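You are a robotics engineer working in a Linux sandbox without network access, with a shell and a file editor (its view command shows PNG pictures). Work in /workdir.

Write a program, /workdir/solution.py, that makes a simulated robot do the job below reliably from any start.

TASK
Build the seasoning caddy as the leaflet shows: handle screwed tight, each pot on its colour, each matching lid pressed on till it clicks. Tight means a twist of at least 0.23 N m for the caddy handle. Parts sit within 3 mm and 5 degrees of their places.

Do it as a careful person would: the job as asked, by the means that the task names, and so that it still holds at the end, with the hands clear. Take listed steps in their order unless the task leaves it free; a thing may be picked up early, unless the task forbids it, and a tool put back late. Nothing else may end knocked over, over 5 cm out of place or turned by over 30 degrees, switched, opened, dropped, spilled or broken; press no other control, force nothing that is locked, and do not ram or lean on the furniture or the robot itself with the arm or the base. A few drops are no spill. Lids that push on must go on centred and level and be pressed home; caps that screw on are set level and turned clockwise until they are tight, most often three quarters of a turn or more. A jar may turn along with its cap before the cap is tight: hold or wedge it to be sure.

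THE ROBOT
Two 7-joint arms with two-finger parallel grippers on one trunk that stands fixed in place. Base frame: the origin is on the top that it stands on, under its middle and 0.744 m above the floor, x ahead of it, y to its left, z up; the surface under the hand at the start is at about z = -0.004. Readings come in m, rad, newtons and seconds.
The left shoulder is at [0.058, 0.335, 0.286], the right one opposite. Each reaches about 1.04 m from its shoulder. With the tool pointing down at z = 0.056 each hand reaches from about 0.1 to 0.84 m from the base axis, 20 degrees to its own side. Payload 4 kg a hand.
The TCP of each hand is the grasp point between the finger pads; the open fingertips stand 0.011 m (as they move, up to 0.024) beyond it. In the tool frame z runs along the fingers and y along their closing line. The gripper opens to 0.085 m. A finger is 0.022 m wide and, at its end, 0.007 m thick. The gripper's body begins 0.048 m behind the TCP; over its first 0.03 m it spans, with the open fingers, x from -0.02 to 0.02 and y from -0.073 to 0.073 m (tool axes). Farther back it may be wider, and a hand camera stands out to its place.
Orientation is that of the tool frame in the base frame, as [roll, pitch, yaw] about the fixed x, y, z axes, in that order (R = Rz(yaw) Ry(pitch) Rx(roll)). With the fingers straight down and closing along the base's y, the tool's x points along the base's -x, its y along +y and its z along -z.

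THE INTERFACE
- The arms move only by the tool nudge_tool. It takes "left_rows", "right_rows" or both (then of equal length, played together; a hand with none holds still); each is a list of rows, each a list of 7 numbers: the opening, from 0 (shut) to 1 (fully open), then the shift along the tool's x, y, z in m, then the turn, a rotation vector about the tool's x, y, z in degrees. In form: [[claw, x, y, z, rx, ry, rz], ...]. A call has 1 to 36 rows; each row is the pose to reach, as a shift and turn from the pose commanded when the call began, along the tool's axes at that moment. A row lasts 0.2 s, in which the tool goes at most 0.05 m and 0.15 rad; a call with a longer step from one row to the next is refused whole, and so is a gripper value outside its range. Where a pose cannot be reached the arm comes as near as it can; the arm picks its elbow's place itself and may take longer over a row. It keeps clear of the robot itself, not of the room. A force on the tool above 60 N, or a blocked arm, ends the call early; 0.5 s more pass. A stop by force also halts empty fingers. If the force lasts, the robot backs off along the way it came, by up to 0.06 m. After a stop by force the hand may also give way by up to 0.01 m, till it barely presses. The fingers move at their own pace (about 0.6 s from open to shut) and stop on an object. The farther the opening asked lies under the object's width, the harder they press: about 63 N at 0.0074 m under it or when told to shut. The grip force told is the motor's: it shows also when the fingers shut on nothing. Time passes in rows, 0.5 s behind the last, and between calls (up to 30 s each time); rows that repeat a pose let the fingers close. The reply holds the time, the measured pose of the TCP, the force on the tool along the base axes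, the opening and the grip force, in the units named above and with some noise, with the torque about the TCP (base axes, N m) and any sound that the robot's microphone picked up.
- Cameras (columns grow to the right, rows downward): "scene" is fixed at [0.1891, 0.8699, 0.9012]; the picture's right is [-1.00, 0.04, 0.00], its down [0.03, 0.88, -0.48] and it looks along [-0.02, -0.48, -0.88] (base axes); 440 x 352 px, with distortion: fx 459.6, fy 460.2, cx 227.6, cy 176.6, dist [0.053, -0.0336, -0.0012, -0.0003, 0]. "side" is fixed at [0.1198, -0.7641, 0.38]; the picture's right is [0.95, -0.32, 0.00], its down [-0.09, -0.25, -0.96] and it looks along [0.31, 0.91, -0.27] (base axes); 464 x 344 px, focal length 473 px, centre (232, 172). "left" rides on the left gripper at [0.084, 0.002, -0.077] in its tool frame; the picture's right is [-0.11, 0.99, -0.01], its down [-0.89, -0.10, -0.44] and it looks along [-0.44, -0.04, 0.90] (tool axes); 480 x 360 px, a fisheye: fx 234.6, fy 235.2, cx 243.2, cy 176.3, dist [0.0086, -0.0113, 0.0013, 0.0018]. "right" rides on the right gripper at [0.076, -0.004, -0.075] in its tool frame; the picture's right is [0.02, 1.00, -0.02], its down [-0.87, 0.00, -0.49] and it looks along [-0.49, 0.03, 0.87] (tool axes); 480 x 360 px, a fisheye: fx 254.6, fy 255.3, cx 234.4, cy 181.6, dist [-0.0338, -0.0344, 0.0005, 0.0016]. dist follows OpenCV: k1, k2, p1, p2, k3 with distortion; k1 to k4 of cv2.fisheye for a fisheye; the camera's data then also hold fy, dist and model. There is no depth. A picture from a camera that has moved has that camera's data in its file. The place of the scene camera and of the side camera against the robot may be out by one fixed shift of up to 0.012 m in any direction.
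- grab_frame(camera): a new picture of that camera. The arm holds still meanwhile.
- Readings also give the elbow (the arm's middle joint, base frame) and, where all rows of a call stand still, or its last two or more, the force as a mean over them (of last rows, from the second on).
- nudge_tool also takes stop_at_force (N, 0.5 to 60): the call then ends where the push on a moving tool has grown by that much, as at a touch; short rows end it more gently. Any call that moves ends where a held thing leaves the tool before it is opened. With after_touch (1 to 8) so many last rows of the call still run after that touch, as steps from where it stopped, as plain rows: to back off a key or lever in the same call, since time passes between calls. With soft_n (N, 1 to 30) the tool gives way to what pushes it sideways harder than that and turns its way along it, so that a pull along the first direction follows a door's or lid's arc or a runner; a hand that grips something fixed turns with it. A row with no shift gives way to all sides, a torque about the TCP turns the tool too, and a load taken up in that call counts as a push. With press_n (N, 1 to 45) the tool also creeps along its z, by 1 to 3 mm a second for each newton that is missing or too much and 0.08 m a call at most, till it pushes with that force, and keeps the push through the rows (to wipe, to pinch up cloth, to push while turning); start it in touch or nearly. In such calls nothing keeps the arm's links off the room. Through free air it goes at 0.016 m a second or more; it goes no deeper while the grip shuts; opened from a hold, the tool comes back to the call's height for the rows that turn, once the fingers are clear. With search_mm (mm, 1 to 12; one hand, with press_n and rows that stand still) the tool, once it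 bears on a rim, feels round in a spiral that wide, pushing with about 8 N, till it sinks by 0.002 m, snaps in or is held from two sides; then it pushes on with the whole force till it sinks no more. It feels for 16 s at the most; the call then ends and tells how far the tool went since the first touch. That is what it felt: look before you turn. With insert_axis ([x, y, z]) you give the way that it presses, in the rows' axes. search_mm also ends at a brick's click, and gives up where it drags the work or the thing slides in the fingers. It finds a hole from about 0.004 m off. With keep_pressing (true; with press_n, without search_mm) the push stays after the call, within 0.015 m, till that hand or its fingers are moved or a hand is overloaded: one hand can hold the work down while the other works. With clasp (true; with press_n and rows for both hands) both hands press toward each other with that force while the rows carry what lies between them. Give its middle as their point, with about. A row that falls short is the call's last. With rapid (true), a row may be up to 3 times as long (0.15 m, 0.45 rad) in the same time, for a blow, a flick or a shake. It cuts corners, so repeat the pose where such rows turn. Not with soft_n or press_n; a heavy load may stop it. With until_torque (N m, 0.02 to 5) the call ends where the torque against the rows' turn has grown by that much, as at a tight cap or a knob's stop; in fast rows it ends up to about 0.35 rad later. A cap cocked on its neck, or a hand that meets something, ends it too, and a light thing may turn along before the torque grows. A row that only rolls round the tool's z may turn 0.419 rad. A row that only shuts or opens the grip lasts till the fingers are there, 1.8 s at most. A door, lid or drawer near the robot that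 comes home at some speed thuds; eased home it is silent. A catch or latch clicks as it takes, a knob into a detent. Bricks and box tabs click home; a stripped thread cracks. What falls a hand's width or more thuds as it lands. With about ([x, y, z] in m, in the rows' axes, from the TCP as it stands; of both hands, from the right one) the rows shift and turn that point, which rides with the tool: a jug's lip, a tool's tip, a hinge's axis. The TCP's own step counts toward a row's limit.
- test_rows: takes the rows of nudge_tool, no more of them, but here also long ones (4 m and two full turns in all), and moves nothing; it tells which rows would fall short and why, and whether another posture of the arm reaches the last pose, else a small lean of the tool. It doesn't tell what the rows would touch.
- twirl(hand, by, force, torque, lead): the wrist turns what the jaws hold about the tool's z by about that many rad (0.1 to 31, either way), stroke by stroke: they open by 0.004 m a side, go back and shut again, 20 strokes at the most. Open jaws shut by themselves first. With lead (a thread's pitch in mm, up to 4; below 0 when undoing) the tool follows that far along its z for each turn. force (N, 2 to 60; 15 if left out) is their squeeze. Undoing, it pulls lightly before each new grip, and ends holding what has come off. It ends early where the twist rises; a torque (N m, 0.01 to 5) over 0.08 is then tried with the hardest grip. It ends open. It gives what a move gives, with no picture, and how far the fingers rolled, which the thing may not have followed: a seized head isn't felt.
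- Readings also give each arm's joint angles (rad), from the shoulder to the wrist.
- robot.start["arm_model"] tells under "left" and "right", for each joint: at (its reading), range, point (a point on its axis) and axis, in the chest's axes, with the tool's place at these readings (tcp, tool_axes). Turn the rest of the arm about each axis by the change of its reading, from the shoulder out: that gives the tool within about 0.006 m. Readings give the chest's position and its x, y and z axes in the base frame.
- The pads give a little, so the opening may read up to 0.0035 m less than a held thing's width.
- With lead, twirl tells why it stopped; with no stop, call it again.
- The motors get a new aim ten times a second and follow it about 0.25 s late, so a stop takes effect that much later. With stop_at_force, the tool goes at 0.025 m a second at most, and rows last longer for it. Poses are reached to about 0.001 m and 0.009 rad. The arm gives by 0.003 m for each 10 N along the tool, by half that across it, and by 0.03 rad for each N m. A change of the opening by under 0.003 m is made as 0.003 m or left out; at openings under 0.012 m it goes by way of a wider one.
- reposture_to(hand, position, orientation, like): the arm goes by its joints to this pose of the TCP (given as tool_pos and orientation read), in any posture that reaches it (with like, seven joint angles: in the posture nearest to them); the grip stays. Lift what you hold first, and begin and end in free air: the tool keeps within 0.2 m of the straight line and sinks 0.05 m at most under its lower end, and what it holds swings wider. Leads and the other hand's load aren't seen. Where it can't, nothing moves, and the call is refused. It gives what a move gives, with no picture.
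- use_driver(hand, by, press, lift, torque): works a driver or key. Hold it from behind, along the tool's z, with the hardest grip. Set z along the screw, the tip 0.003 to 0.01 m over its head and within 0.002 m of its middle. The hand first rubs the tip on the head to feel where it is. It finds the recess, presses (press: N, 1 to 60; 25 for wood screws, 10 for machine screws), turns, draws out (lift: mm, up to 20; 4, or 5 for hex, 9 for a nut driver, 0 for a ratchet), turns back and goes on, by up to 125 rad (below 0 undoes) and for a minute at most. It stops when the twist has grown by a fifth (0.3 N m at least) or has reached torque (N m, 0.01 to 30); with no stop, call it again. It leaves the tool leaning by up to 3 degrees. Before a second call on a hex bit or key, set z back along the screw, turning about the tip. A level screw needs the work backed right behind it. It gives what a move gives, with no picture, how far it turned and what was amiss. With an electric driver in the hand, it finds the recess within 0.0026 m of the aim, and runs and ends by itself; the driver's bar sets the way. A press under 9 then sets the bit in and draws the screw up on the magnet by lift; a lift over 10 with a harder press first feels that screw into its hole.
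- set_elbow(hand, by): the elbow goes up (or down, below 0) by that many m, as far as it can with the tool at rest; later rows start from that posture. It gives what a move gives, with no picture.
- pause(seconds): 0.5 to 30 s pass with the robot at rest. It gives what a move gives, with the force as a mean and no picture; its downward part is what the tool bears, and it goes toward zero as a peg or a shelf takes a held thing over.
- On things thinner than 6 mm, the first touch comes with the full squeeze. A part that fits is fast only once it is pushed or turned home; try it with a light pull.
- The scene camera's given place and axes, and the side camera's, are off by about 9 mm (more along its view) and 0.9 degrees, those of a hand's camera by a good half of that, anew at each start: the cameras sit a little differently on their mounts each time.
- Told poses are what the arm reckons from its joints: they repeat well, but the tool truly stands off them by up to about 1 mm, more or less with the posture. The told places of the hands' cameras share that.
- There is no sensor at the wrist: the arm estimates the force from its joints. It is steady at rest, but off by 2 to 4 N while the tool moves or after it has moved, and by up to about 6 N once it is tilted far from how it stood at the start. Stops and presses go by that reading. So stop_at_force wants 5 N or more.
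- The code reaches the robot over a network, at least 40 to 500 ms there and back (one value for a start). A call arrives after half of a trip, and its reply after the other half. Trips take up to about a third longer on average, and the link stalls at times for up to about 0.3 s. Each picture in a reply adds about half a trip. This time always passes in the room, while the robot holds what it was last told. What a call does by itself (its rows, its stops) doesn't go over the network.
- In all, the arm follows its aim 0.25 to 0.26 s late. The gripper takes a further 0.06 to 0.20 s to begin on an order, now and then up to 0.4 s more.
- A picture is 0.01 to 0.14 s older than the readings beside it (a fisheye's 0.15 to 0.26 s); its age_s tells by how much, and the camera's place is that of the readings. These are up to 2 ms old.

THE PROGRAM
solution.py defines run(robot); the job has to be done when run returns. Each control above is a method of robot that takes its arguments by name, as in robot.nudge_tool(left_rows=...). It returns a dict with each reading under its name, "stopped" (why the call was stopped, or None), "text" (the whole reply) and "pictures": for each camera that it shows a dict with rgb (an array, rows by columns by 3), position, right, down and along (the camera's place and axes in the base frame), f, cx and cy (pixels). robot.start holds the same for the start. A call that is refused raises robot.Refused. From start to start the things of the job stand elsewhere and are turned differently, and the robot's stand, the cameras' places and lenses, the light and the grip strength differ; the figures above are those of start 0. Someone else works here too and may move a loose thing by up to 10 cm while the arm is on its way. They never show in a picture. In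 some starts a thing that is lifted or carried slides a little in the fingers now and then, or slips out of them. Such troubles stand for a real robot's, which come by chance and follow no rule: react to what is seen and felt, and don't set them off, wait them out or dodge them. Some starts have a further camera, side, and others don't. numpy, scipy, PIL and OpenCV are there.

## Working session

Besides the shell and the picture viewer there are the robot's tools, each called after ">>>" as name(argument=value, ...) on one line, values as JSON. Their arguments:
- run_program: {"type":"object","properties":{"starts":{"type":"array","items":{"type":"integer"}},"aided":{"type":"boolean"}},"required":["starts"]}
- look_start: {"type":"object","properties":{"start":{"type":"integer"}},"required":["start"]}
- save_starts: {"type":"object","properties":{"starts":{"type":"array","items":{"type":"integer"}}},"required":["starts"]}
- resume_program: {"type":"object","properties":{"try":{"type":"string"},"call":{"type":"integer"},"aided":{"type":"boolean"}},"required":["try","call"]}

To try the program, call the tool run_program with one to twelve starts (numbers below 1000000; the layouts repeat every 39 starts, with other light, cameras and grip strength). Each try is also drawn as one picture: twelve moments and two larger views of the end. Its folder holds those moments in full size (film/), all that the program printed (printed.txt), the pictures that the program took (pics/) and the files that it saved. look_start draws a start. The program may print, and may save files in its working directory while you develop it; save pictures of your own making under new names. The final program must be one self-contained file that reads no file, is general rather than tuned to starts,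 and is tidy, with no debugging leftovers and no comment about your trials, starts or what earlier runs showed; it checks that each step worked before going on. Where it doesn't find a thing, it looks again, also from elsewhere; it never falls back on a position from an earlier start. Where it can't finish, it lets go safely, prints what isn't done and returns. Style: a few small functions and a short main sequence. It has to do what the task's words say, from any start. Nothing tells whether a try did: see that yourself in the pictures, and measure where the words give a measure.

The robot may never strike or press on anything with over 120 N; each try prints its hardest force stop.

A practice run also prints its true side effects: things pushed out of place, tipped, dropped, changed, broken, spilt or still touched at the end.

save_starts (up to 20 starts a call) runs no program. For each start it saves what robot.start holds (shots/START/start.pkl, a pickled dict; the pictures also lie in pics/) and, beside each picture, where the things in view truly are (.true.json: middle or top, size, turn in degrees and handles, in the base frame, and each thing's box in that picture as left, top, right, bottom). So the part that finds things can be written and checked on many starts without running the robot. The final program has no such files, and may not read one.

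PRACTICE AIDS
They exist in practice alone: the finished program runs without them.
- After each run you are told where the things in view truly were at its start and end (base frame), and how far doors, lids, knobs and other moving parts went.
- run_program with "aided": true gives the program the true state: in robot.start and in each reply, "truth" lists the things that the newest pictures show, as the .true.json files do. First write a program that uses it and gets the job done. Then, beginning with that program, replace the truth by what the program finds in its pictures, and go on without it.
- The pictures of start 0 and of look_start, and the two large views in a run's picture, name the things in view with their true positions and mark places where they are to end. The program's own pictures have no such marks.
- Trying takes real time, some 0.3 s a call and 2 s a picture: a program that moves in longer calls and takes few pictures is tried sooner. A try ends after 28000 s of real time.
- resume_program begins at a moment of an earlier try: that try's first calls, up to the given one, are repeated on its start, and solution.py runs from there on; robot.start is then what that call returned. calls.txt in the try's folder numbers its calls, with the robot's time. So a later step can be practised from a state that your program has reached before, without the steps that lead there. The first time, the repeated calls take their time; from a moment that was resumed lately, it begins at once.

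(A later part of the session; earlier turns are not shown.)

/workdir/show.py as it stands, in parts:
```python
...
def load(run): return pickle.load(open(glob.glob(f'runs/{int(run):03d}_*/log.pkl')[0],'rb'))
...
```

View /workdir/v/a.png

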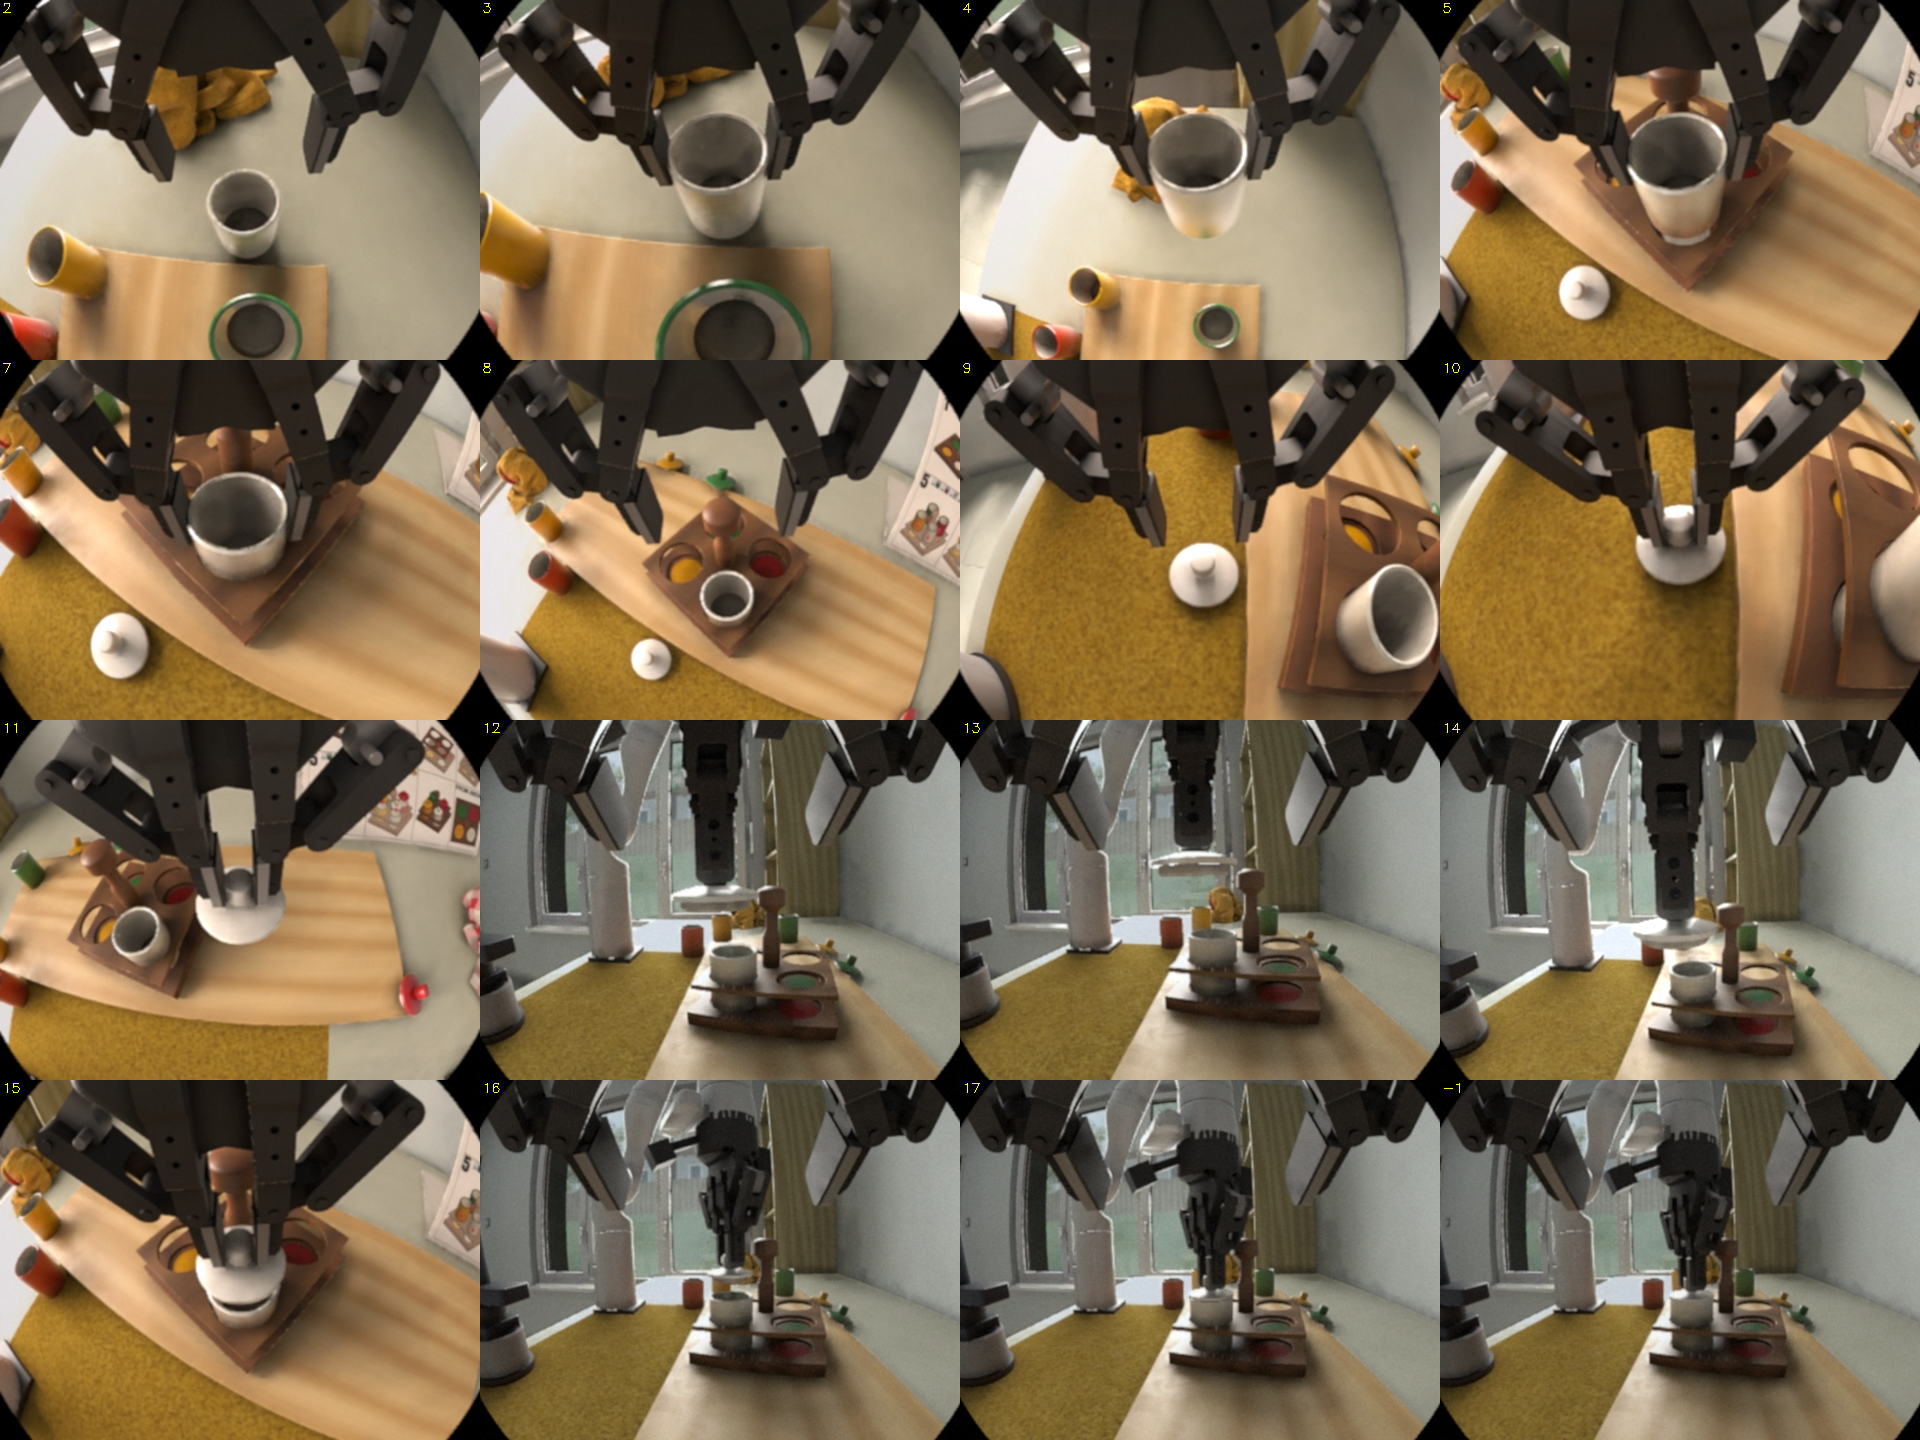

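```bash
cd /workdir && ls -la && cat lib0.py && cat geo.py && cat show.py mont.py tr.py && ls runs shots | head -80
```

```text
total 76
drwxr-xr-x  7 agent agent 4096 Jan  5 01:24 .
drwxr-xr-x 22 root  root  4096 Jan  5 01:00 ..
-rw-r--r--  1 agent agent  293 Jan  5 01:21 cal3.pkl
-rw-r--r--  1 agent agent  957 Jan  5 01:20 g1.py
-rw-r--r--  1 agent agent 1721 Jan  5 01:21 g2.py
-rw-r--r--  1 agent agent 1568 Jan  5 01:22 g3.py
-rw-r--r--  1 agent agent 7169 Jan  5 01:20 geo.py
-rw-r--r--  1 agent agent 3195 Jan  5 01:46 lib0.py
-rw-r--r--  1 agent agent  788 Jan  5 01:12 mont.py
drwxr-xr-x  2 agent agent 4096 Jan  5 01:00 pics
drwxr-xr-x 10 agent agent 4096 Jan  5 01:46 runs
drwxr-xr-x 41 agent agent 4096 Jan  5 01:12 shots
-rw-r--r--  1 agent agent  602 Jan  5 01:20 show.py
-rw-r--r--  1 agent agent 4829 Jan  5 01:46 solution.py
drwxr-xr-x  3 agent agent 4096 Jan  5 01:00 start0
-rw-r--r--  1 agent agent  564 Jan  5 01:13 tr.py
drwxr-xr-x  2 agent agent 4096 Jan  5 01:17 v
import numpy as np, cv2, pickle, time
from scipy.spatial.transform import Rotation as Rot
DOWN=np.diag([-1.,1,-1])
def rz(a): return Rot.from_euler('z',a,degrees=True).as_matrix()
def ry(a): return Rot.from_euler('y',a,degrees=True).as_matrix()
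def rx(a): return Rot.from_euler('x',a,degrees=True).as_matrix()
def unit(v): v=np.asarray(v,float); return v/np.linalg.norm(v)
LOG=[]
TRUTH={}
def note(r):
    for t in r.get('truth') or []:
        TRUTH[t['name']]=t
class Hand:
    def __init__(s,robot,name):
        s.robot,s.name=robot,name
        s.read(robot.start); s.claw=min(1,s.width/0.085)
        s.cp,s.cR=s.p.copy(),s.R.copy()
        c=robot.start['pictures'].get(name) or robot.grab_frame(camera=name)['pictures'][name]
        s.camp=s.R.T@(c['position']-s.p); s.camR=s.R.T@np.array([c['right'],c['down'],c['along']]).T
    def read(s,r):
        n=s.name; s.r=r; note(r)
        s.p=np.array(r[n+'_tool_pos']); s.R=Rot.from_euler('xyz',r[n+'_orientation']).as_matrix()
        s.width=r[n+'_gripper_width']; s.f=np.array(r[n+'_contact_force']); s.q=np.array(r[n+'_joint angles']); s.t=np.array(r[n+'_ft_torque'])
        return r
    def extra(s,r):
        return [l for l in r['text'].split('\n') if not l.startswith(('left_','right_','chest','time_s','left joints','right joints'))]
    def show(s,tag=''):
        print(tag,s.name,'t',s.r['time_s'],'p',s.p.round(4),'err',((s.p-s.cp)*1e3).round(1),np.degrees(Rot.from_matrix(s.R@s.cR.T).as_rotvec()).round(2),'F',s.f,'T',s.t,'w',s.width,s.r[s.name+'_grasp_force'],s.extra(s.r))
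    def rows(s,rows,**k):
        return s.read(s.robot.nudge_tool(**{s.name+'_rows':[[float(x) for x in r] for r in rows]},**k))
    def go(s,p=None,R=None,claw=None,step=0.04,hold=0,tag='go',**k):
        p=s.cp if p is None else np.array(p,float); R=s.cR if R is None else R
        if claw is not None: s.claw=claw
        d=s.cR.T@(p-s.cp); w=Rot.from_matrix(s.cR.T@R).as_rotvec()
        n=max(1,int(np.ceil(max(np.linalg.norm(d)/step,np.linalg.norm(w)/0.14))))
        rows=[[s.claw,*(d*i/n),*np.degrees(w*i/n)] for i in range(1,n+1)]
        s.cp,s.cR=p,R
        r=s.rows(rows+[rows[-1]]*hold,**k); s.show(tag)
        if r['stopped'] or 'press_n' in k: s.cp,s.cR=s.p.copy(),s.R.copy()
        return r
    def snap(s,tag='',cam=None):
        r=s.robot.grab_frame(camera=cam or s.name); note(r)
        LOG.append(dict(tag=tag,hand=s.name,p=s.p,R=s.R,pic=r['pictures'][cam or s.name],truth=r.get('truth')))
        return r['pictures'][cam or s.name]
    def view(s,target,R,dist,tag=''):
        d=R@s.camR@unit([0,-0.2,1])
        s.go(np.array(target)-d*dist-R@s.camp,R); return s.snap(tag)
def save(): pickle.dump(LOG,open('log.pkl','wb'))
Z=np.array([0,0,1.])
C=lambda n: np.array(TRUTH[n]['centre'])
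top=lambda n: np.array([*C(n)[:2],TRUTH[n]['foot_top_z'][1]])
def tell(*ns):
    for n in ns: print('   ',*[v for k,v in TRUTH[n].items() if k not in('box','size')])
def repo(H,p,R,like=None):
    k={} if like is None else dict(like=like)
    H.read(H.robot.reposture_to(hand=H.name,position=[float(x) for x in p],orientation=list(Rot.from_matrix(R).as_euler('xyz')),**k)); H.cp,H.cR=np.array(p,float),R; H.show('rep'); print(H.q)
import numpy as np,cv2,pickle
from scipy.spatial.transform import Rotation as Rot
from scipy.optimize import least_squares
from scipy.ndimage import map_coordinates
from show import load
from mont import mont
class V:
    def __init__(s,l):
        c=l['pic']; s.c=c; s.hand=l['hand']; s.rgb=c['rgb']
        s.R0=np.array([c['right'],c['down'],c['along']]).T; s.p0=np.array(c['position'])
        lab=cv2.cvtColor(s.rgb.astype(np.float32)/255,cv2.COLOR_RGB2Lab)*np.float32([1,1.5,1.5])
        s.lab=cv2.GaussianBlur(lab,(0,0),0.7); s.set(np.zeros(6))
    def set(s,e):
        s.R=s.R0@Rot.from_rotvec(e[3:]).as_matrix(); s.p=s.p0+s.R0@e[:3]
    def proj(s,P):
        q=(P-s.p)@s.R; r=np.hypot(q[...,0],q[...,1])+1e-12; th=np.arctan2(r,q[...,2]); k=s.c['dist']; t2=th*th
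        d=th*(1+t2*(k[0]+t2*(k[1]+t2*(k[2]+t2*k[3]))))/r
        return np.stack([s.c['cx']+s.c['f']*d*q[...,0],s.c['cy']+s.c['fy']*d*q[...,1]],-1)
    def ray(s,u):
        x=np.array([(u[0]-s.c['cx'])/s.c['f'],(u[1]-s.c['cy'])/s.c['fy']]); d=np.linalg.norm(x); th=d; k=s.c['dist']
        for _ in range(20): t2=th*th; th=d/(1+t2*(k[0]+t2*(k[1]+t2*(k[2]+t2*k[3]))))
        return s.R@np.r_[x/d*np.sin(th),np.cos(th)]
    def onz(s,u,z):
        r=s.ray(u); return s.p+r*(z-s.p[2])/r[2]
    def ortho(s,o,ex,ey,n,res):
        g=(np.arange(n)-n/2)*res
        P=o+g[None,:,None]*ex+g[:,None,None]*ey
        u=s.proj(P).astype(np.float32); return cv2.remap(s.rgb[...,::-1],u[...,0],u[...,1],cv2.INTER_CUBIC)
def circ(x,y,z,r,n=36):
    a=np.arange(n)*2*np.pi/n
    return np.c_[x+r*np.cos(a),y+r*np.sin(a),np.full(n,z)],np.c_[-np.sin(a),np.cos(a),0*a]
def seg(a,b,n):
    a,b=np.array(a,float),np.array(b,float); t=(np.arange(n)+.5)/n
    return a+t[:,None]*(b-a),np.tile((b-a)/np.linalg.norm(b-a),(n,1))
def sq(h,z,n=20):
    c=[(h,h),(-h,h),(-h,-h),(h,-h)]
    return [seg((*c[i],z),(*c[(i+1)%4],z),n) for i in range(4)]
def limbs(prof,eye,n=6):
    out=[]; D=np.hypot(eye[0],eye[1]); a0=np.arctan2(eye[1],eye[0])
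    for (r0,z0),(r1,z1) in zip(prof,prof[1:]):
        if abs(z1-z0)<1e-9: continue
        re=r0+(r1-r0)*(eye[2]-z0)/(z1-z0); da=np.arccos(np.clip(re/D,-1,1))
        for sg in(-1,1):
            a=a0+sg*da; p,t=seg((r0*np.cos(a),r0*np.sin(a),z0),(r1*np.cos(a),r1*np.sin(a),z1),n)
            if abs(re/D)>=1: t=t*0
            out.append((p,t))
    return out
def inrev(prof,P,m=0.4):
    r=np.hypot(P[...,0],P[...,1]); pr=np.array(prof)
    return (r<np.interp(P[...,2],pr[:,1]+1e-6*np.arange(len(pr)),pr[:,0])-m)&(P[...,2]>pr[0,1]+m)&(P[...,2]<pr[-1,1]-m)
Q=[(1,1),(-1,1),(-1,-1),(1,-1)]
def base(g,eye):
    E=sq(g['h'],0)+sq(g['h'],g['t'])
    for a,b in Q: E+=[circ(a*g['c'],b*g['c'],g['t'],g['rw']),circ(a*g['c'],b*g['c'],g['zd'],g['rd'])]
    def ins(P):
        A=np.abs(P[...,:2]); d=np.hypot(A[...,0]-g['c'],A[...,1]-g['c'])
        return ((A.max(-1)<g['h']-.4)&(P[...,2]>0)&(P[...,2]<np.where(d<g['rw']+.4,g['zd'],g['t'])-.4))|inrev([(5,0),(5,85)],P)
    return E,ins
def plate(g,eye):
    E=sq(g['h'],0)+sq(g['h'],g['t'])
    for a,b in Q: E+=[circ(a*g['c'],b*g['c'],g['t'],g['rw']),circ(a*g['c'],b*g['c'],0,g['rw'])]
    pr=[(g['rb'],g['t']),(g['rb'],g['H'])]
    E+=[circ(0,0,g['H'],g['rb'],20),circ(0,0,g['H'],g['ri'],12)]+limbs(pr,eye)
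    def ins(P):
        A=np.abs(P[...,:2]); d=np.hypot(A[...,0]-g['c'],A[...,1]-g['c'])
        return ((A.max(-1)<g['h']-.4)&(P[...,2]>0.4)&(P[...,2]<g['t']-.4)&(d>g['rw']+.4))|inrev(pr,P)
    return E,ins
def rev(pf,circs):
    def f(g,eye):
        pr=pf(g); return [circ(0,0,z,r,30) for r,z in circs(g)]+limbs(pr,eye),lambda P:inrev(pr,P)
    return f
spacer=rev(lambda g:[(g['r'],0),(g['r'],g['H'])],lambda g:[(g['r'],0),(g['r'],g['H']),(g['ri'],g['H'])])
lid=rev(lambda g:[(g['r'],g['z0']),(g['r'],g['z1']),(g['rk'],g['z2']),(g['rk'],g['H'])],lambda g:[(g['r'],g['z0']),(g['r'],g['z1']),(g['rk'],g['H'])])
class Obj:
    def __init__(s,fn,g,free,p,R,scale,views): s.fn,s.g,s.free,s.p,s.R,s.s,s.views=fn,dict(g),free,np.array(p,float),R,scale,views
    def edges(s,v,x=None,vis=False):
        g=dict(s.g); p,R=s.p,s.R
        if x is not None:
            p=p+x[:3]*1e-3; R=Rot.from_rotvec(x[3:6]*1e-2).as_matrix()@R
            for k,d in zip(s.free,x[6:]): g[k]+=d
        k=s.s*1e-3; eye=(v.p-p)@R/k
        E,ins=s.fn(g,eye); P=np.vstack([e[0] for e in E]); T=np.vstack([e[1] for e in E])
        W=p+P@R.T*k
        if not vis: return W
        d=eye-P; d/=np.linalg.norm(d,axis=1)[:,None]
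        ok=~ins(P[:,None]+d[:,None]*np.arange(1,90,1.)[:,None]).any(1)&(np.abs(T).sum(1)>0)
        return W,T@R.T,ok
    def apply(s,x):
        s.p=s.p+x[:3]*1e-3; s.R=Rot.from_rotvec(x[3:6]*1e-2).as_matrix()@s.R
        for k,d in zip(s.free,x[6:]): s.g[k]+=d
def assoc(o,v,rng):
    W,T,ok=o.edges(v,vis=True); u=v.proj(W); t=v.proj(W+T*1e-4)-u; t/=np.linalg.norm(t,axis=1)[:,None]+1e-12; n=np.c_[t[:,1],-t[:,0]]
    ok&=(u[:,0]>5)&(u[:,0]<475)&(u[:,1]>5)&(u[:,1]<355)&(np.hypot(u[:,0]-240,u[:,1]-180)<235)
    k=np.arange(-rng-1,rng+1.01,0.25); S=u[:,None]+n[:,None]*k[:,None]
    I=cv2.remap(v.lab,S[...,0].astype(np.float32),S[...,1].astype(np.float32),cv2.INTER_CUBIC)
    G=np.linalg.norm(I[:,6:]-I[:,:-6],axis=2); kk=k[3:-3]
    pk=np.zeros_like(G); pk[:,1:-1]=(G[:,1:-1]>=G[:,2:])&(G[:,1:-1]>G[:,:-2])
    j=np.clip((G*pk*np.exp(-(kk/rng)**2)).argmax(1),1,len(kk)-2); i=np.arange(len(j))
    a,b,c=G[i,j-1],G[i,j],G[i,j+1]; off=kk[j]+0.25*np.clip(0.5*(a-c)/(a-2*b+c-1e-9),-1,1)
    ok&=(pk[i,j]>0)&(b>2)
    return ok,(u+n*off[:,None])[ok],n[ok],np.minimum(1,b[ok]/8)
def bundle(objs,VS,cal,rngs,freecal=True,level=()):
    hs=sorted(cal) if freecal else []
    for rng in rngs:
        for v in VS: v.set(cal[v.hand])
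        A=[(oi,vi,assoc(o,VS[vi],rng)) for oi,o in enumerate(objs) for vi in o.views]
        ix=np.cumsum([6*len(hs)]+[6+len(o.free) for o in objs]); sc=np.r_[[1e-3]*3,[1e-2]*3]
        def res(x):
            for v in VS:
                if hs: v.set(cal[v.hand]+x[6*hs.index(v.hand):][:6]*sc)
            r=[((VS[vi].proj(objs[oi].edges(VS[vi],x[ix[oi]:ix[oi+1]])[ok])-u)*n).sum(1)*w for oi,vi,(ok,u,n,w) in A]
            lv=[(Rot.from_rotvec(x[ix[oi]+3:ix[oi]+6]*1e-2).as_matrix()@objs[oi].R)[:2,2]*3000 for oi in level]
            return np.concatenate(r+lv+[x*0.1])
        S=least_squares(res,np.zeros(ix[-1]),loss='cauchy',f_scale=rng/4,max_nfev=6); x=S.x
        for i,h in enumerate(hs): cal[h]=cal[h]+x[6*i:6*i+6]*sc
        for oi,o in enumerate(objs): o.apply(x[ix[oi]:ix[oi+1]])
    print('med',np.median(np.abs(S.fun)))
    for v in VS: v.set(cal[v.hand])
    for h in cal: print(h,(cal[h][:3]*1e3).round(2),np.degrees(cal[h][3:]).round(2))
    for o in objs: print(o.p.round(4),Rot.from_matrix(o.R).as_euler('xyz',degrees=True).round(1),{k:round(float(o.g[k]),2) for k in o.free})
def draw(objs,VS,vi,k=2):
    v=VS[vi]; im=cv2.resize(v.rgb[...,::-1],None,fx=k,fy=k,interpolation=cv2.INTER_CUBIC)
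    for o in objs:
        W,T,ok=o.edges(v,vis=True)
        for u in v.proj(W[ok]): cv2.circle(im,tuple(((u+.5)*k*8-4).astype(int).tolist()),6,(255,255,0),-1,cv2.LINE_AA,3)
    return cv2.rotate(im,cv2.ROTATE_180)
rz=lambda a:Rot.from_euler('z',a,degrees=True).as_matrix()
import pickle,cv2,sys,glob
from mont import mont
def load(run): return pickle.load(open(glob.glob(f'runs/{int(run):03d}_*/log.pkl')[0],'rb'))
if __name__=='__main__':
    L=load(sys.argv[1]); sc=float(sys.argv[2]); idx=eval(sys.argv[3]) if len(sys.argv)>3 else range(len(L))
    ims=[]
    for i in idx:
        im=cv2.rotate(L[i]['pic']['rgb'][...,::-1],cv2.ROTATE_180) if L[i]['pic'].get('model')=='fisheye' else L[i]['pic']['rgb'][...,::-1].copy()
        cv2.putText(im,f"{i} {L[i]['tag']}",(2,12),0,0.45,(0,255,255),1); ims.append(im)
    print(len(L))
    mont(ims,'v/a.png',int(round(4/sc)),sc)
import sys,cv2,numpy as np
def mont(files,out,cols=4,scale=1.0):
    ims=[cv2.imread(f) if isinstance(f,str) else f for f in files]
    ims=[i if i is not None else np.zeros((10,10,3),np.uint8) for i in ims]
    ims=[cv2.resize(i,None,fx=scale,fy=scale,interpolation=cv2.INTER_CUBIC if scale>1 else cv2.INTER_AREA) for i in ims]
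    h=max(i.shape[0] for i in ims);w=max(i.shape[1] for i in ims)
    rows=(len(ims)+cols-1)//cols
    M=np.zeros((rows*h,cols*w,3),np.uint8)
    for k,i in enumerate(ims):
        if isinstance(files[k],str): cv2.putText(i,files[k][-28:],(2,12),0,0.4,(0,255,255),1)
        M[k//cols*h:k//cols*h+i.shape[0],k%cols*w:k%cols*w+i.shape[1]]=i
    cv2.imwrite(out,M)
if __name__=='__main__':
    mont(sys.argv[4:],sys.argv[1],int(sys.argv[2]),float(sys.argv[3]))
import json,glob
def truth(s):
    T={}
    for f in glob.glob(f'shots/{s}/pics/*.true.json'):
        for t in json.load(open(f))['things']: T[t['name']]=t
    return T
if __name__=='__main__':
    A={s:truth(s) for s in range(39)}
    names=sorted({n for T in A.values() for n in T})
    print(names)
    for n in ['caddy base','wooden spacer','four hole plate','caddy handle','bamboo board']:
        print(n)
        for s,T in A.items():
            t=T.get(n)
            if t: print(' ',s,*t['centre'],'|',*t['size'],'|',t['yaw'],t['tilt'],t['foot_top_z'])
runs:
003_start0
004_start13
005_start13
006_start13
007_start13
008_start13
009_start13
010_start13

shots:
0
1
10
11
12
13
14
15
16
17
18
19
2
20
21
22
23
24
25
26
27
28
29
3
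30
31
32
33
34
35
36
37
38
4
5
6
7
8
9
```

```bash
cd /workdir && cat solution.py && cat g3.py | head -80 && ls runs/010* && cat runs/010*/calls.txt | tail -30
```

```text
import numpy as np, cv2, pickle, time
from scipy.spatial.transform import Rotation as Rot
DOWN=np.diag([-1.,1,-1])
def rz(a): return Rot.from_euler('z',a,degrees=True).as_matrix()
def ry(a): return Rot.from_euler('y',a,degrees=True).as_matrix()
def rx(a): return Rot.from_euler('x',a,degrees=True).as_matrix()
def unit(v): v=np.asarray(v,float); return v/np.linalg.norm(v)
LOG=[]
TRUTH={}
def note(r):
    for t in r.get('truth') or []:
        TRUTH[t['name']]=t
class Hand:
    def __init__(s,robot,name):
        s.robot,s.name=robot,name
        s.read(robot.start); s.claw=min(1,s.width/0.085)
        s.cp,s.cR=s.p.copy(),s.R.copy()
        c=robot.start['pictures'].get(name) or robot.grab_frame(camera=name)['pictures'][name]
        s.camp=s.R.T@(c['position']-s.p); s.camR=s.R.T@np.array([c['right'],c['down'],c['along']]).T
    def read(s,r):
        n=s.name; s.r=r; note(r)
        s.p=np.array(r[n+'_tool_pos']); s.R=Rot.from_euler('xyz',r[n+'_orientation']).as_matrix()
        s.width=r[n+'_gripper_width']; s.f=np.array(r[n+'_contact_force']); s.q=np.array(r[n+'_joint angles']); s.t=np.array(r[n+'_ft_torque'])
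        return r
    def extra(s,r):
        return [l for l in r['text'].split('\n') if not l.startswith(('left_','right_','chest','time_s','left joints','right joints'))]
    def show(s,tag=''):
        print(tag,s.name,'t',s.r['time_s'],'p',s.p.round(4),'err',((s.p-s.cp)*1e3).round(1),np.degrees(Rot.from_matrix(s.R@s.cR.T).as_rotvec()).round(2),'F',s.f,'T',s.t,'w',s.width,s.r[s.name+'_grasp_force'],s.extra(s.r))
    def rows(s,rows,**k):
        return s.read(s.robot.nudge_tool(**{s.name+'_rows':[[float(x) for x in r] for r in rows]},**k))
    def go(s,p=None,R=None,claw=None,step=0.04,hold=0,tag='go',**k):
        p=s.cp if p is None else np.array(p,float); R=s.cR if R is None else R
        if claw is not None: s.claw=claw
        d=s.cR.T@(p-s.cp); w=Rot.from_matrix(s.cR.T@R).as_rotvec()
        n=max(1,int(np.ceil(max(np.linalg.norm(d)/step,np.linalg.norm(w)/0.14))))
        rows=[[s.claw,*(d*i/n),*np.degrees(w*i/n)] for i in range(1,n+1)]
        s.cp,s.cR=p,R
        r=s.rows(rows+[rows[-1]]*hold,**k); s.show(tag)
        if r['stopped'] or 'press_n' in k: s.cp,s.cR=s.p.copy(),s.R.copy()
        return r
    def snap(s,tag='',cam=None):
        r=s.robot.grab_frame(camera=cam or s.name); note(r)
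        LOG.append(dict(tag=tag,hand=s.name,p=s.p,R=s.R,pic=r['pictures'][cam or s.name],truth=r.get('truth')))
        return r['pictures'][cam or s.name]
    def view(s,target,R,dist,tag=''):
        d=R@s.camR@unit([0,-0.2,1])
        s.go(np.array(target)-d*dist-R@s.camp,R); return s.snap(tag)
def save(): pickle.dump(LOG,open('log.pkl','wb'))
Z=np.array([0,0,1.])
C=lambda n: np.array(TRUTH[n]['centre'])
top=lambda n: np.array([*C(n)[:2],TRUTH[n]['foot_top_z'][1]])
def tell(*ns):
    for n in ns: print('   ',*[v for k,v in TRUTH[n].items() if k not in('box','size')])
def repo(H,p,R,like=None):
    k={} if like is None else dict(like=like)
    H.read(H.robot.reposture_to(hand=H.name,position=[float(x) for x in p],orientation=list(Rot.from_matrix(R).as_euler('xyz')),**k)); H.cp,H.cR=np.array(p,float),R; H.show('rep'); print(H.q)
def run(robot):
    L,H=Hand(robot,'left'),Hand(robot,'right')
    try:
        H.go(claw=.6); H.go(H.cp+Z*.1); H.go([.35,-.2,.25],rz(60)@DOWN,1); H.snap(); L.go(L.cp+Z*.1); 
        repo(L,[.45,.45,.2],rz(-270)@DOWN,[0,.5,0,1.7,0,1,2]); L.snap()
        T=top('white seasoning pot'); L.go(T+Z*.06,claw=.85,hold=1); L.snap(); L.go(T+Z*.002); L.go(claw=.046/.085); L.snap(); L.go(T+Z*.2); L.snap()
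        B=top('caddy base'); yaw=TRUTH['caddy base']['yaw']+90
        W=B+rz(yaw)@np.array([-.036,-.036,-.084+.013])*1.033; R=rz(yaw+45)@DOWN
        L.go([.25,.15,.25],R); L.go(W+Z*.2);L.go(W+Z*.115,hold=1); L.snap(); H.snap()
        L.go(W+Z*.06,step=.005,stop_at_force=6); L.snap(); tell('white seasoning pot'); L.go(claw=.75); L.go(W+Z*.2); L.snap(); tell('white seasoning pot','caddy base')
        T=top('white pot lid'); L.go(T+Z*.17,rz(-270)@DOWN,.45);L.go(T+Z*.06,hold=1); L.snap(); L.go(T+Z*.011); L.go(claw=0); L.snap(); L.go(T+Z*.15); tell('white pot lid')
        L.go([.25,0,.18],rz(0)@DOWN); L.go([.3,-.03,.18],hold=1);L.snap(); tell('white pot lid')
        H.go([.3,-.18,.25],rz(90)@ry(-60)@DOWN)
        for dz in (0,-.02,.02):
            c=C('white pot lid')+[0,-.16,dz]; H.go(c-H.cR@H.camp,hold=1); H.snap()
        H.go(H.cp+[0,-.03,-.03])
        T=top('white seasoning pot'); L.go(T+Z*.06,R,hold=1); L.snap(); H.snap()
        L.go(T+Z*.02,step=.003,stop_at_force=5); H.snap(); tell('white pot lid','white seasoning pot')
        for f in (5,10,15,20,30,40):
            L.rows([[0]*7]*4,press_n=f); L.show(f); H.snap(); tell('white pot lid','white seasoning pot')
        print(L.r.keys())
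    finally: save()
import pickle,cv2,numpy as np
from mont import mont
from scipy.spatial.transform import Rotation as Rot
def proj(c,P):
    R=np.array([c['right'],c['down'],c['along']]); q=(P.reshape(-1,3)-c['position'])@R.T
    K=np.array([[c['f'],0,c['cx']],[0,c.get('fy',c['f']),c['cy']],[0,0,1]])
    return cv2.projectPoints(q,np.zeros(3),np.zeros(3),K,c.get('dist',np.zeros(5)))[0].reshape(*P.shape[:-1],2).astype(np.float32)
def ortho(c,o,ex,ey,n,res,grid):
    g=(np.arange(n)-n/2)*res; P=np.array(o)+g[None,:,None]*np.array(ex)+g[:,None,None]*np.array(ey)
    u=proj(c,P); im=cv2.remap(c['rgb'][...,::-1],u[...,0],u[...,1],cv2.INTER_CUBIC); im=(255*(im/255)**.7).astype(np.uint8)
    for k in range(-10,11):
        x=int(n/2+k*grid/res); col=(0,0,255) if k==0 else (0,200,0); cv2.line(im,(x,0),(x,n),col); cv2.line(im,(0,x),(n,x),col)
    return im
ims=[]
D={s:pickle.load(open(f'shots/{s}/start.pkl','rb')) for s in range(39)}
for s in (12,4,10): ims.append(ortho(D[s]['pictures']['scene'],[0,0,.2],[1,0,0],[0,0,-1],600,.001,.1))
for s in (0,8,5):
    print(D[s]['pictures']['side']['position'])
    ims.append(ortho(D[s]['pictures']['side'],np.array(D[s]['right_tool_pos'])+[0,0,.1],[1,0,0],[0,0,-1],600,.0005,.05))
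mont(ims,'v/a.png',3)
for s in range(0,39,2):
  for h in('left','right'):
    d=D[s];R=Rot.from_euler('xyz',d[h+'_orientation']).as_matrix(); c=d['pictures'][h]
    print((R.T@(c['position']-d[h+'_tool_pos'])).round(3),(R.T@c['along']).round(2),end=' | ')
  print(d['left_joint angles'][6],d['right_joint angles'][6],d['chest position'],d['chest axes'][0])
calls.txt
film
film.png
log.pkl
pics
printed.txt
solution.py
200 301.6 s grab_frame
201 303.2 s nudge_tool
202 306.3 s nudge_tool
203 307.6 s nudge_tool
204 307.8 s grab_frame
205 310.4 s nudge_tool
206 311.9 s nudge_tool
207 312.1 s grab_frame
208 313.3 s nudge_tool
209 313.4 s grab_frame
210 314.6 s nudge_tool
211 314.8 s grab_frame
212 316.0 s nudge_tool
213 317.7 s nudge_tool
214 317.9 s grab_frame
215 318.2 s grab_frame
216 321.1 s nudge_tool
217 321.3 s grab_frame
218 322.9 s nudge_tool
219 323.0 s grab_frame
220 324.6 s nudge_tool
221 324.8 s grab_frame
222 326.4 s nudge_tool
223 326.6 s grab_frame
224 328.2 s nudge_tool
225 328.4 s grab_frame
226 330.0 s nudge_tool
227 330.1 s grab_frame
228 331.7 s nudge_tool
229 331.9 s grab_frame
```

```bash
cd /workdir && python3 show.py 3 1 "range(12)" && python3 -c "
import pickle
d=pickle.load(open('shots/0/start.pkl','rb'))
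print(d.keys()); print(d['arm_model']); print({k:v for k,v in d['pictures']['left'].items() if k!='rgb'})"
```

```text
15
dict_keys(['stopped', 'text', 'time_s', 'left_tool_pos', 'left_orientation', 'left_contact_force', 'left_ft_torque', 'left_gripper_width', 'left_grasp_force', 'left_joint angles', 'left_elbow', 'right_tool_pos', 'right_orientation', 'right_contact_force', 'right_ft_torque', 'right_gripper_width', 'right_grasp_force', 'right_joint angles', 'right_elbow', 'chest position', 'chest axes', 'pictures', 'arm_model'])
{'left': {'at': [-0.34383, 0.39794, 0.39008, 1.51058, -0.15656, 1.26362, -2.39197], 'range': [[-3.05433, 3.05433], [-2.19911, 2.19911], [-3.05433, 3.05433], [0.03491, 2.53073], [-3.05433, 3.05433], [-2.04204, 2.04204], [-3.05433, 3.05433]], 'point': [[0.06, 0.33, -0.1283], [0.0582, 0.3351, 0.0], [0.1328, 0.3685, 0.194], [0.2136, 0.3912, 0.387], [0.3627, 0.5223, 0.323], [0.4364, 0.5913, 0.291], [0.4367, 0.591, 0.1236]], 'axis': [[0.0, 0.0, -1.0], [-0.337, 0.9415, 0.0], [0.3649, 0.1306, 0.9219], [-0.6417, 0.7527, 0.1473], [0.6953, 0.652, -0.3023], [-0.6843, 0.7292, -0.0014], [0.001, -0.0009, -1.0]], 'slides': [False, False, False, False, False, False, False], 'tcp': [0.4369, 0.5908, -0.0185], 'tool_axes': [[-1.0, -0.0041, -0.001], [-0.0041, 1.0, -0.0009], [0.001, -0.0009, -1.0]]}, 'right': {'at': [0.86464, 0.47508, -0.01972, 1.40342, 0.00925, 1.26309, 2.25444], 'range': [[-3.05433, 3.05433], [-2.19911, 2.19911], [-3.05433, 3.05433], [0.03491, 2.53073], [-3.05433, 3.05433], [-2.04204, 2.04204], [-3.05433, 3.05433]], 'point': [[0.06, -0.33, -0.1283], [0.0641, -0.3335, 0.0], [0.1314, -0.2644, 0.1871], [0.1889, -0.1871, 0.3742], [0.3098, -0.0293, 0.3112], [0.3736, 0.0489, 0.2791], [0.3734, 0.0491, 0.1117]], 'axis': [[0.0, 0.0, 1.0], [-0.7609, 0.6489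, 0.0], [-0.2968, -0.3481, -0.8892], [-0.7721, 0.6354, 0.009], [-0.6035, -0.7377, 0.3028], [-0.774, 0.6333, 0.0002], [0.0002, -0.0001, 1.0]], 'slides': [False, False, False, False, False, False, False], 'tcp': [0.3734, 0.0491, -0.0304], 'tool_axes': [[-1.0, 0.002, 0.0002], [0.002, 1.0, 0.0001], [-0.0002, 0.0001, -1.0]]}}
{'position': array([0.3541, 0.5928, 0.3443]), 'right': array([0.1065, 0.9943, 0.0052]), 'down': array([ 0.8899, -0.0978,  0.4455]), 'along': array([ 0.4435, -0.0428, -0.8952]), 'f': 234.6, 'cx': 243.2, 'cy': 176.3, 'fy': 235.2, 'dist': array([ 0.0086, -0.0113,  0.0013,  0.0018]), 'model': 'fisheye', 'age_s': 0.215}
```

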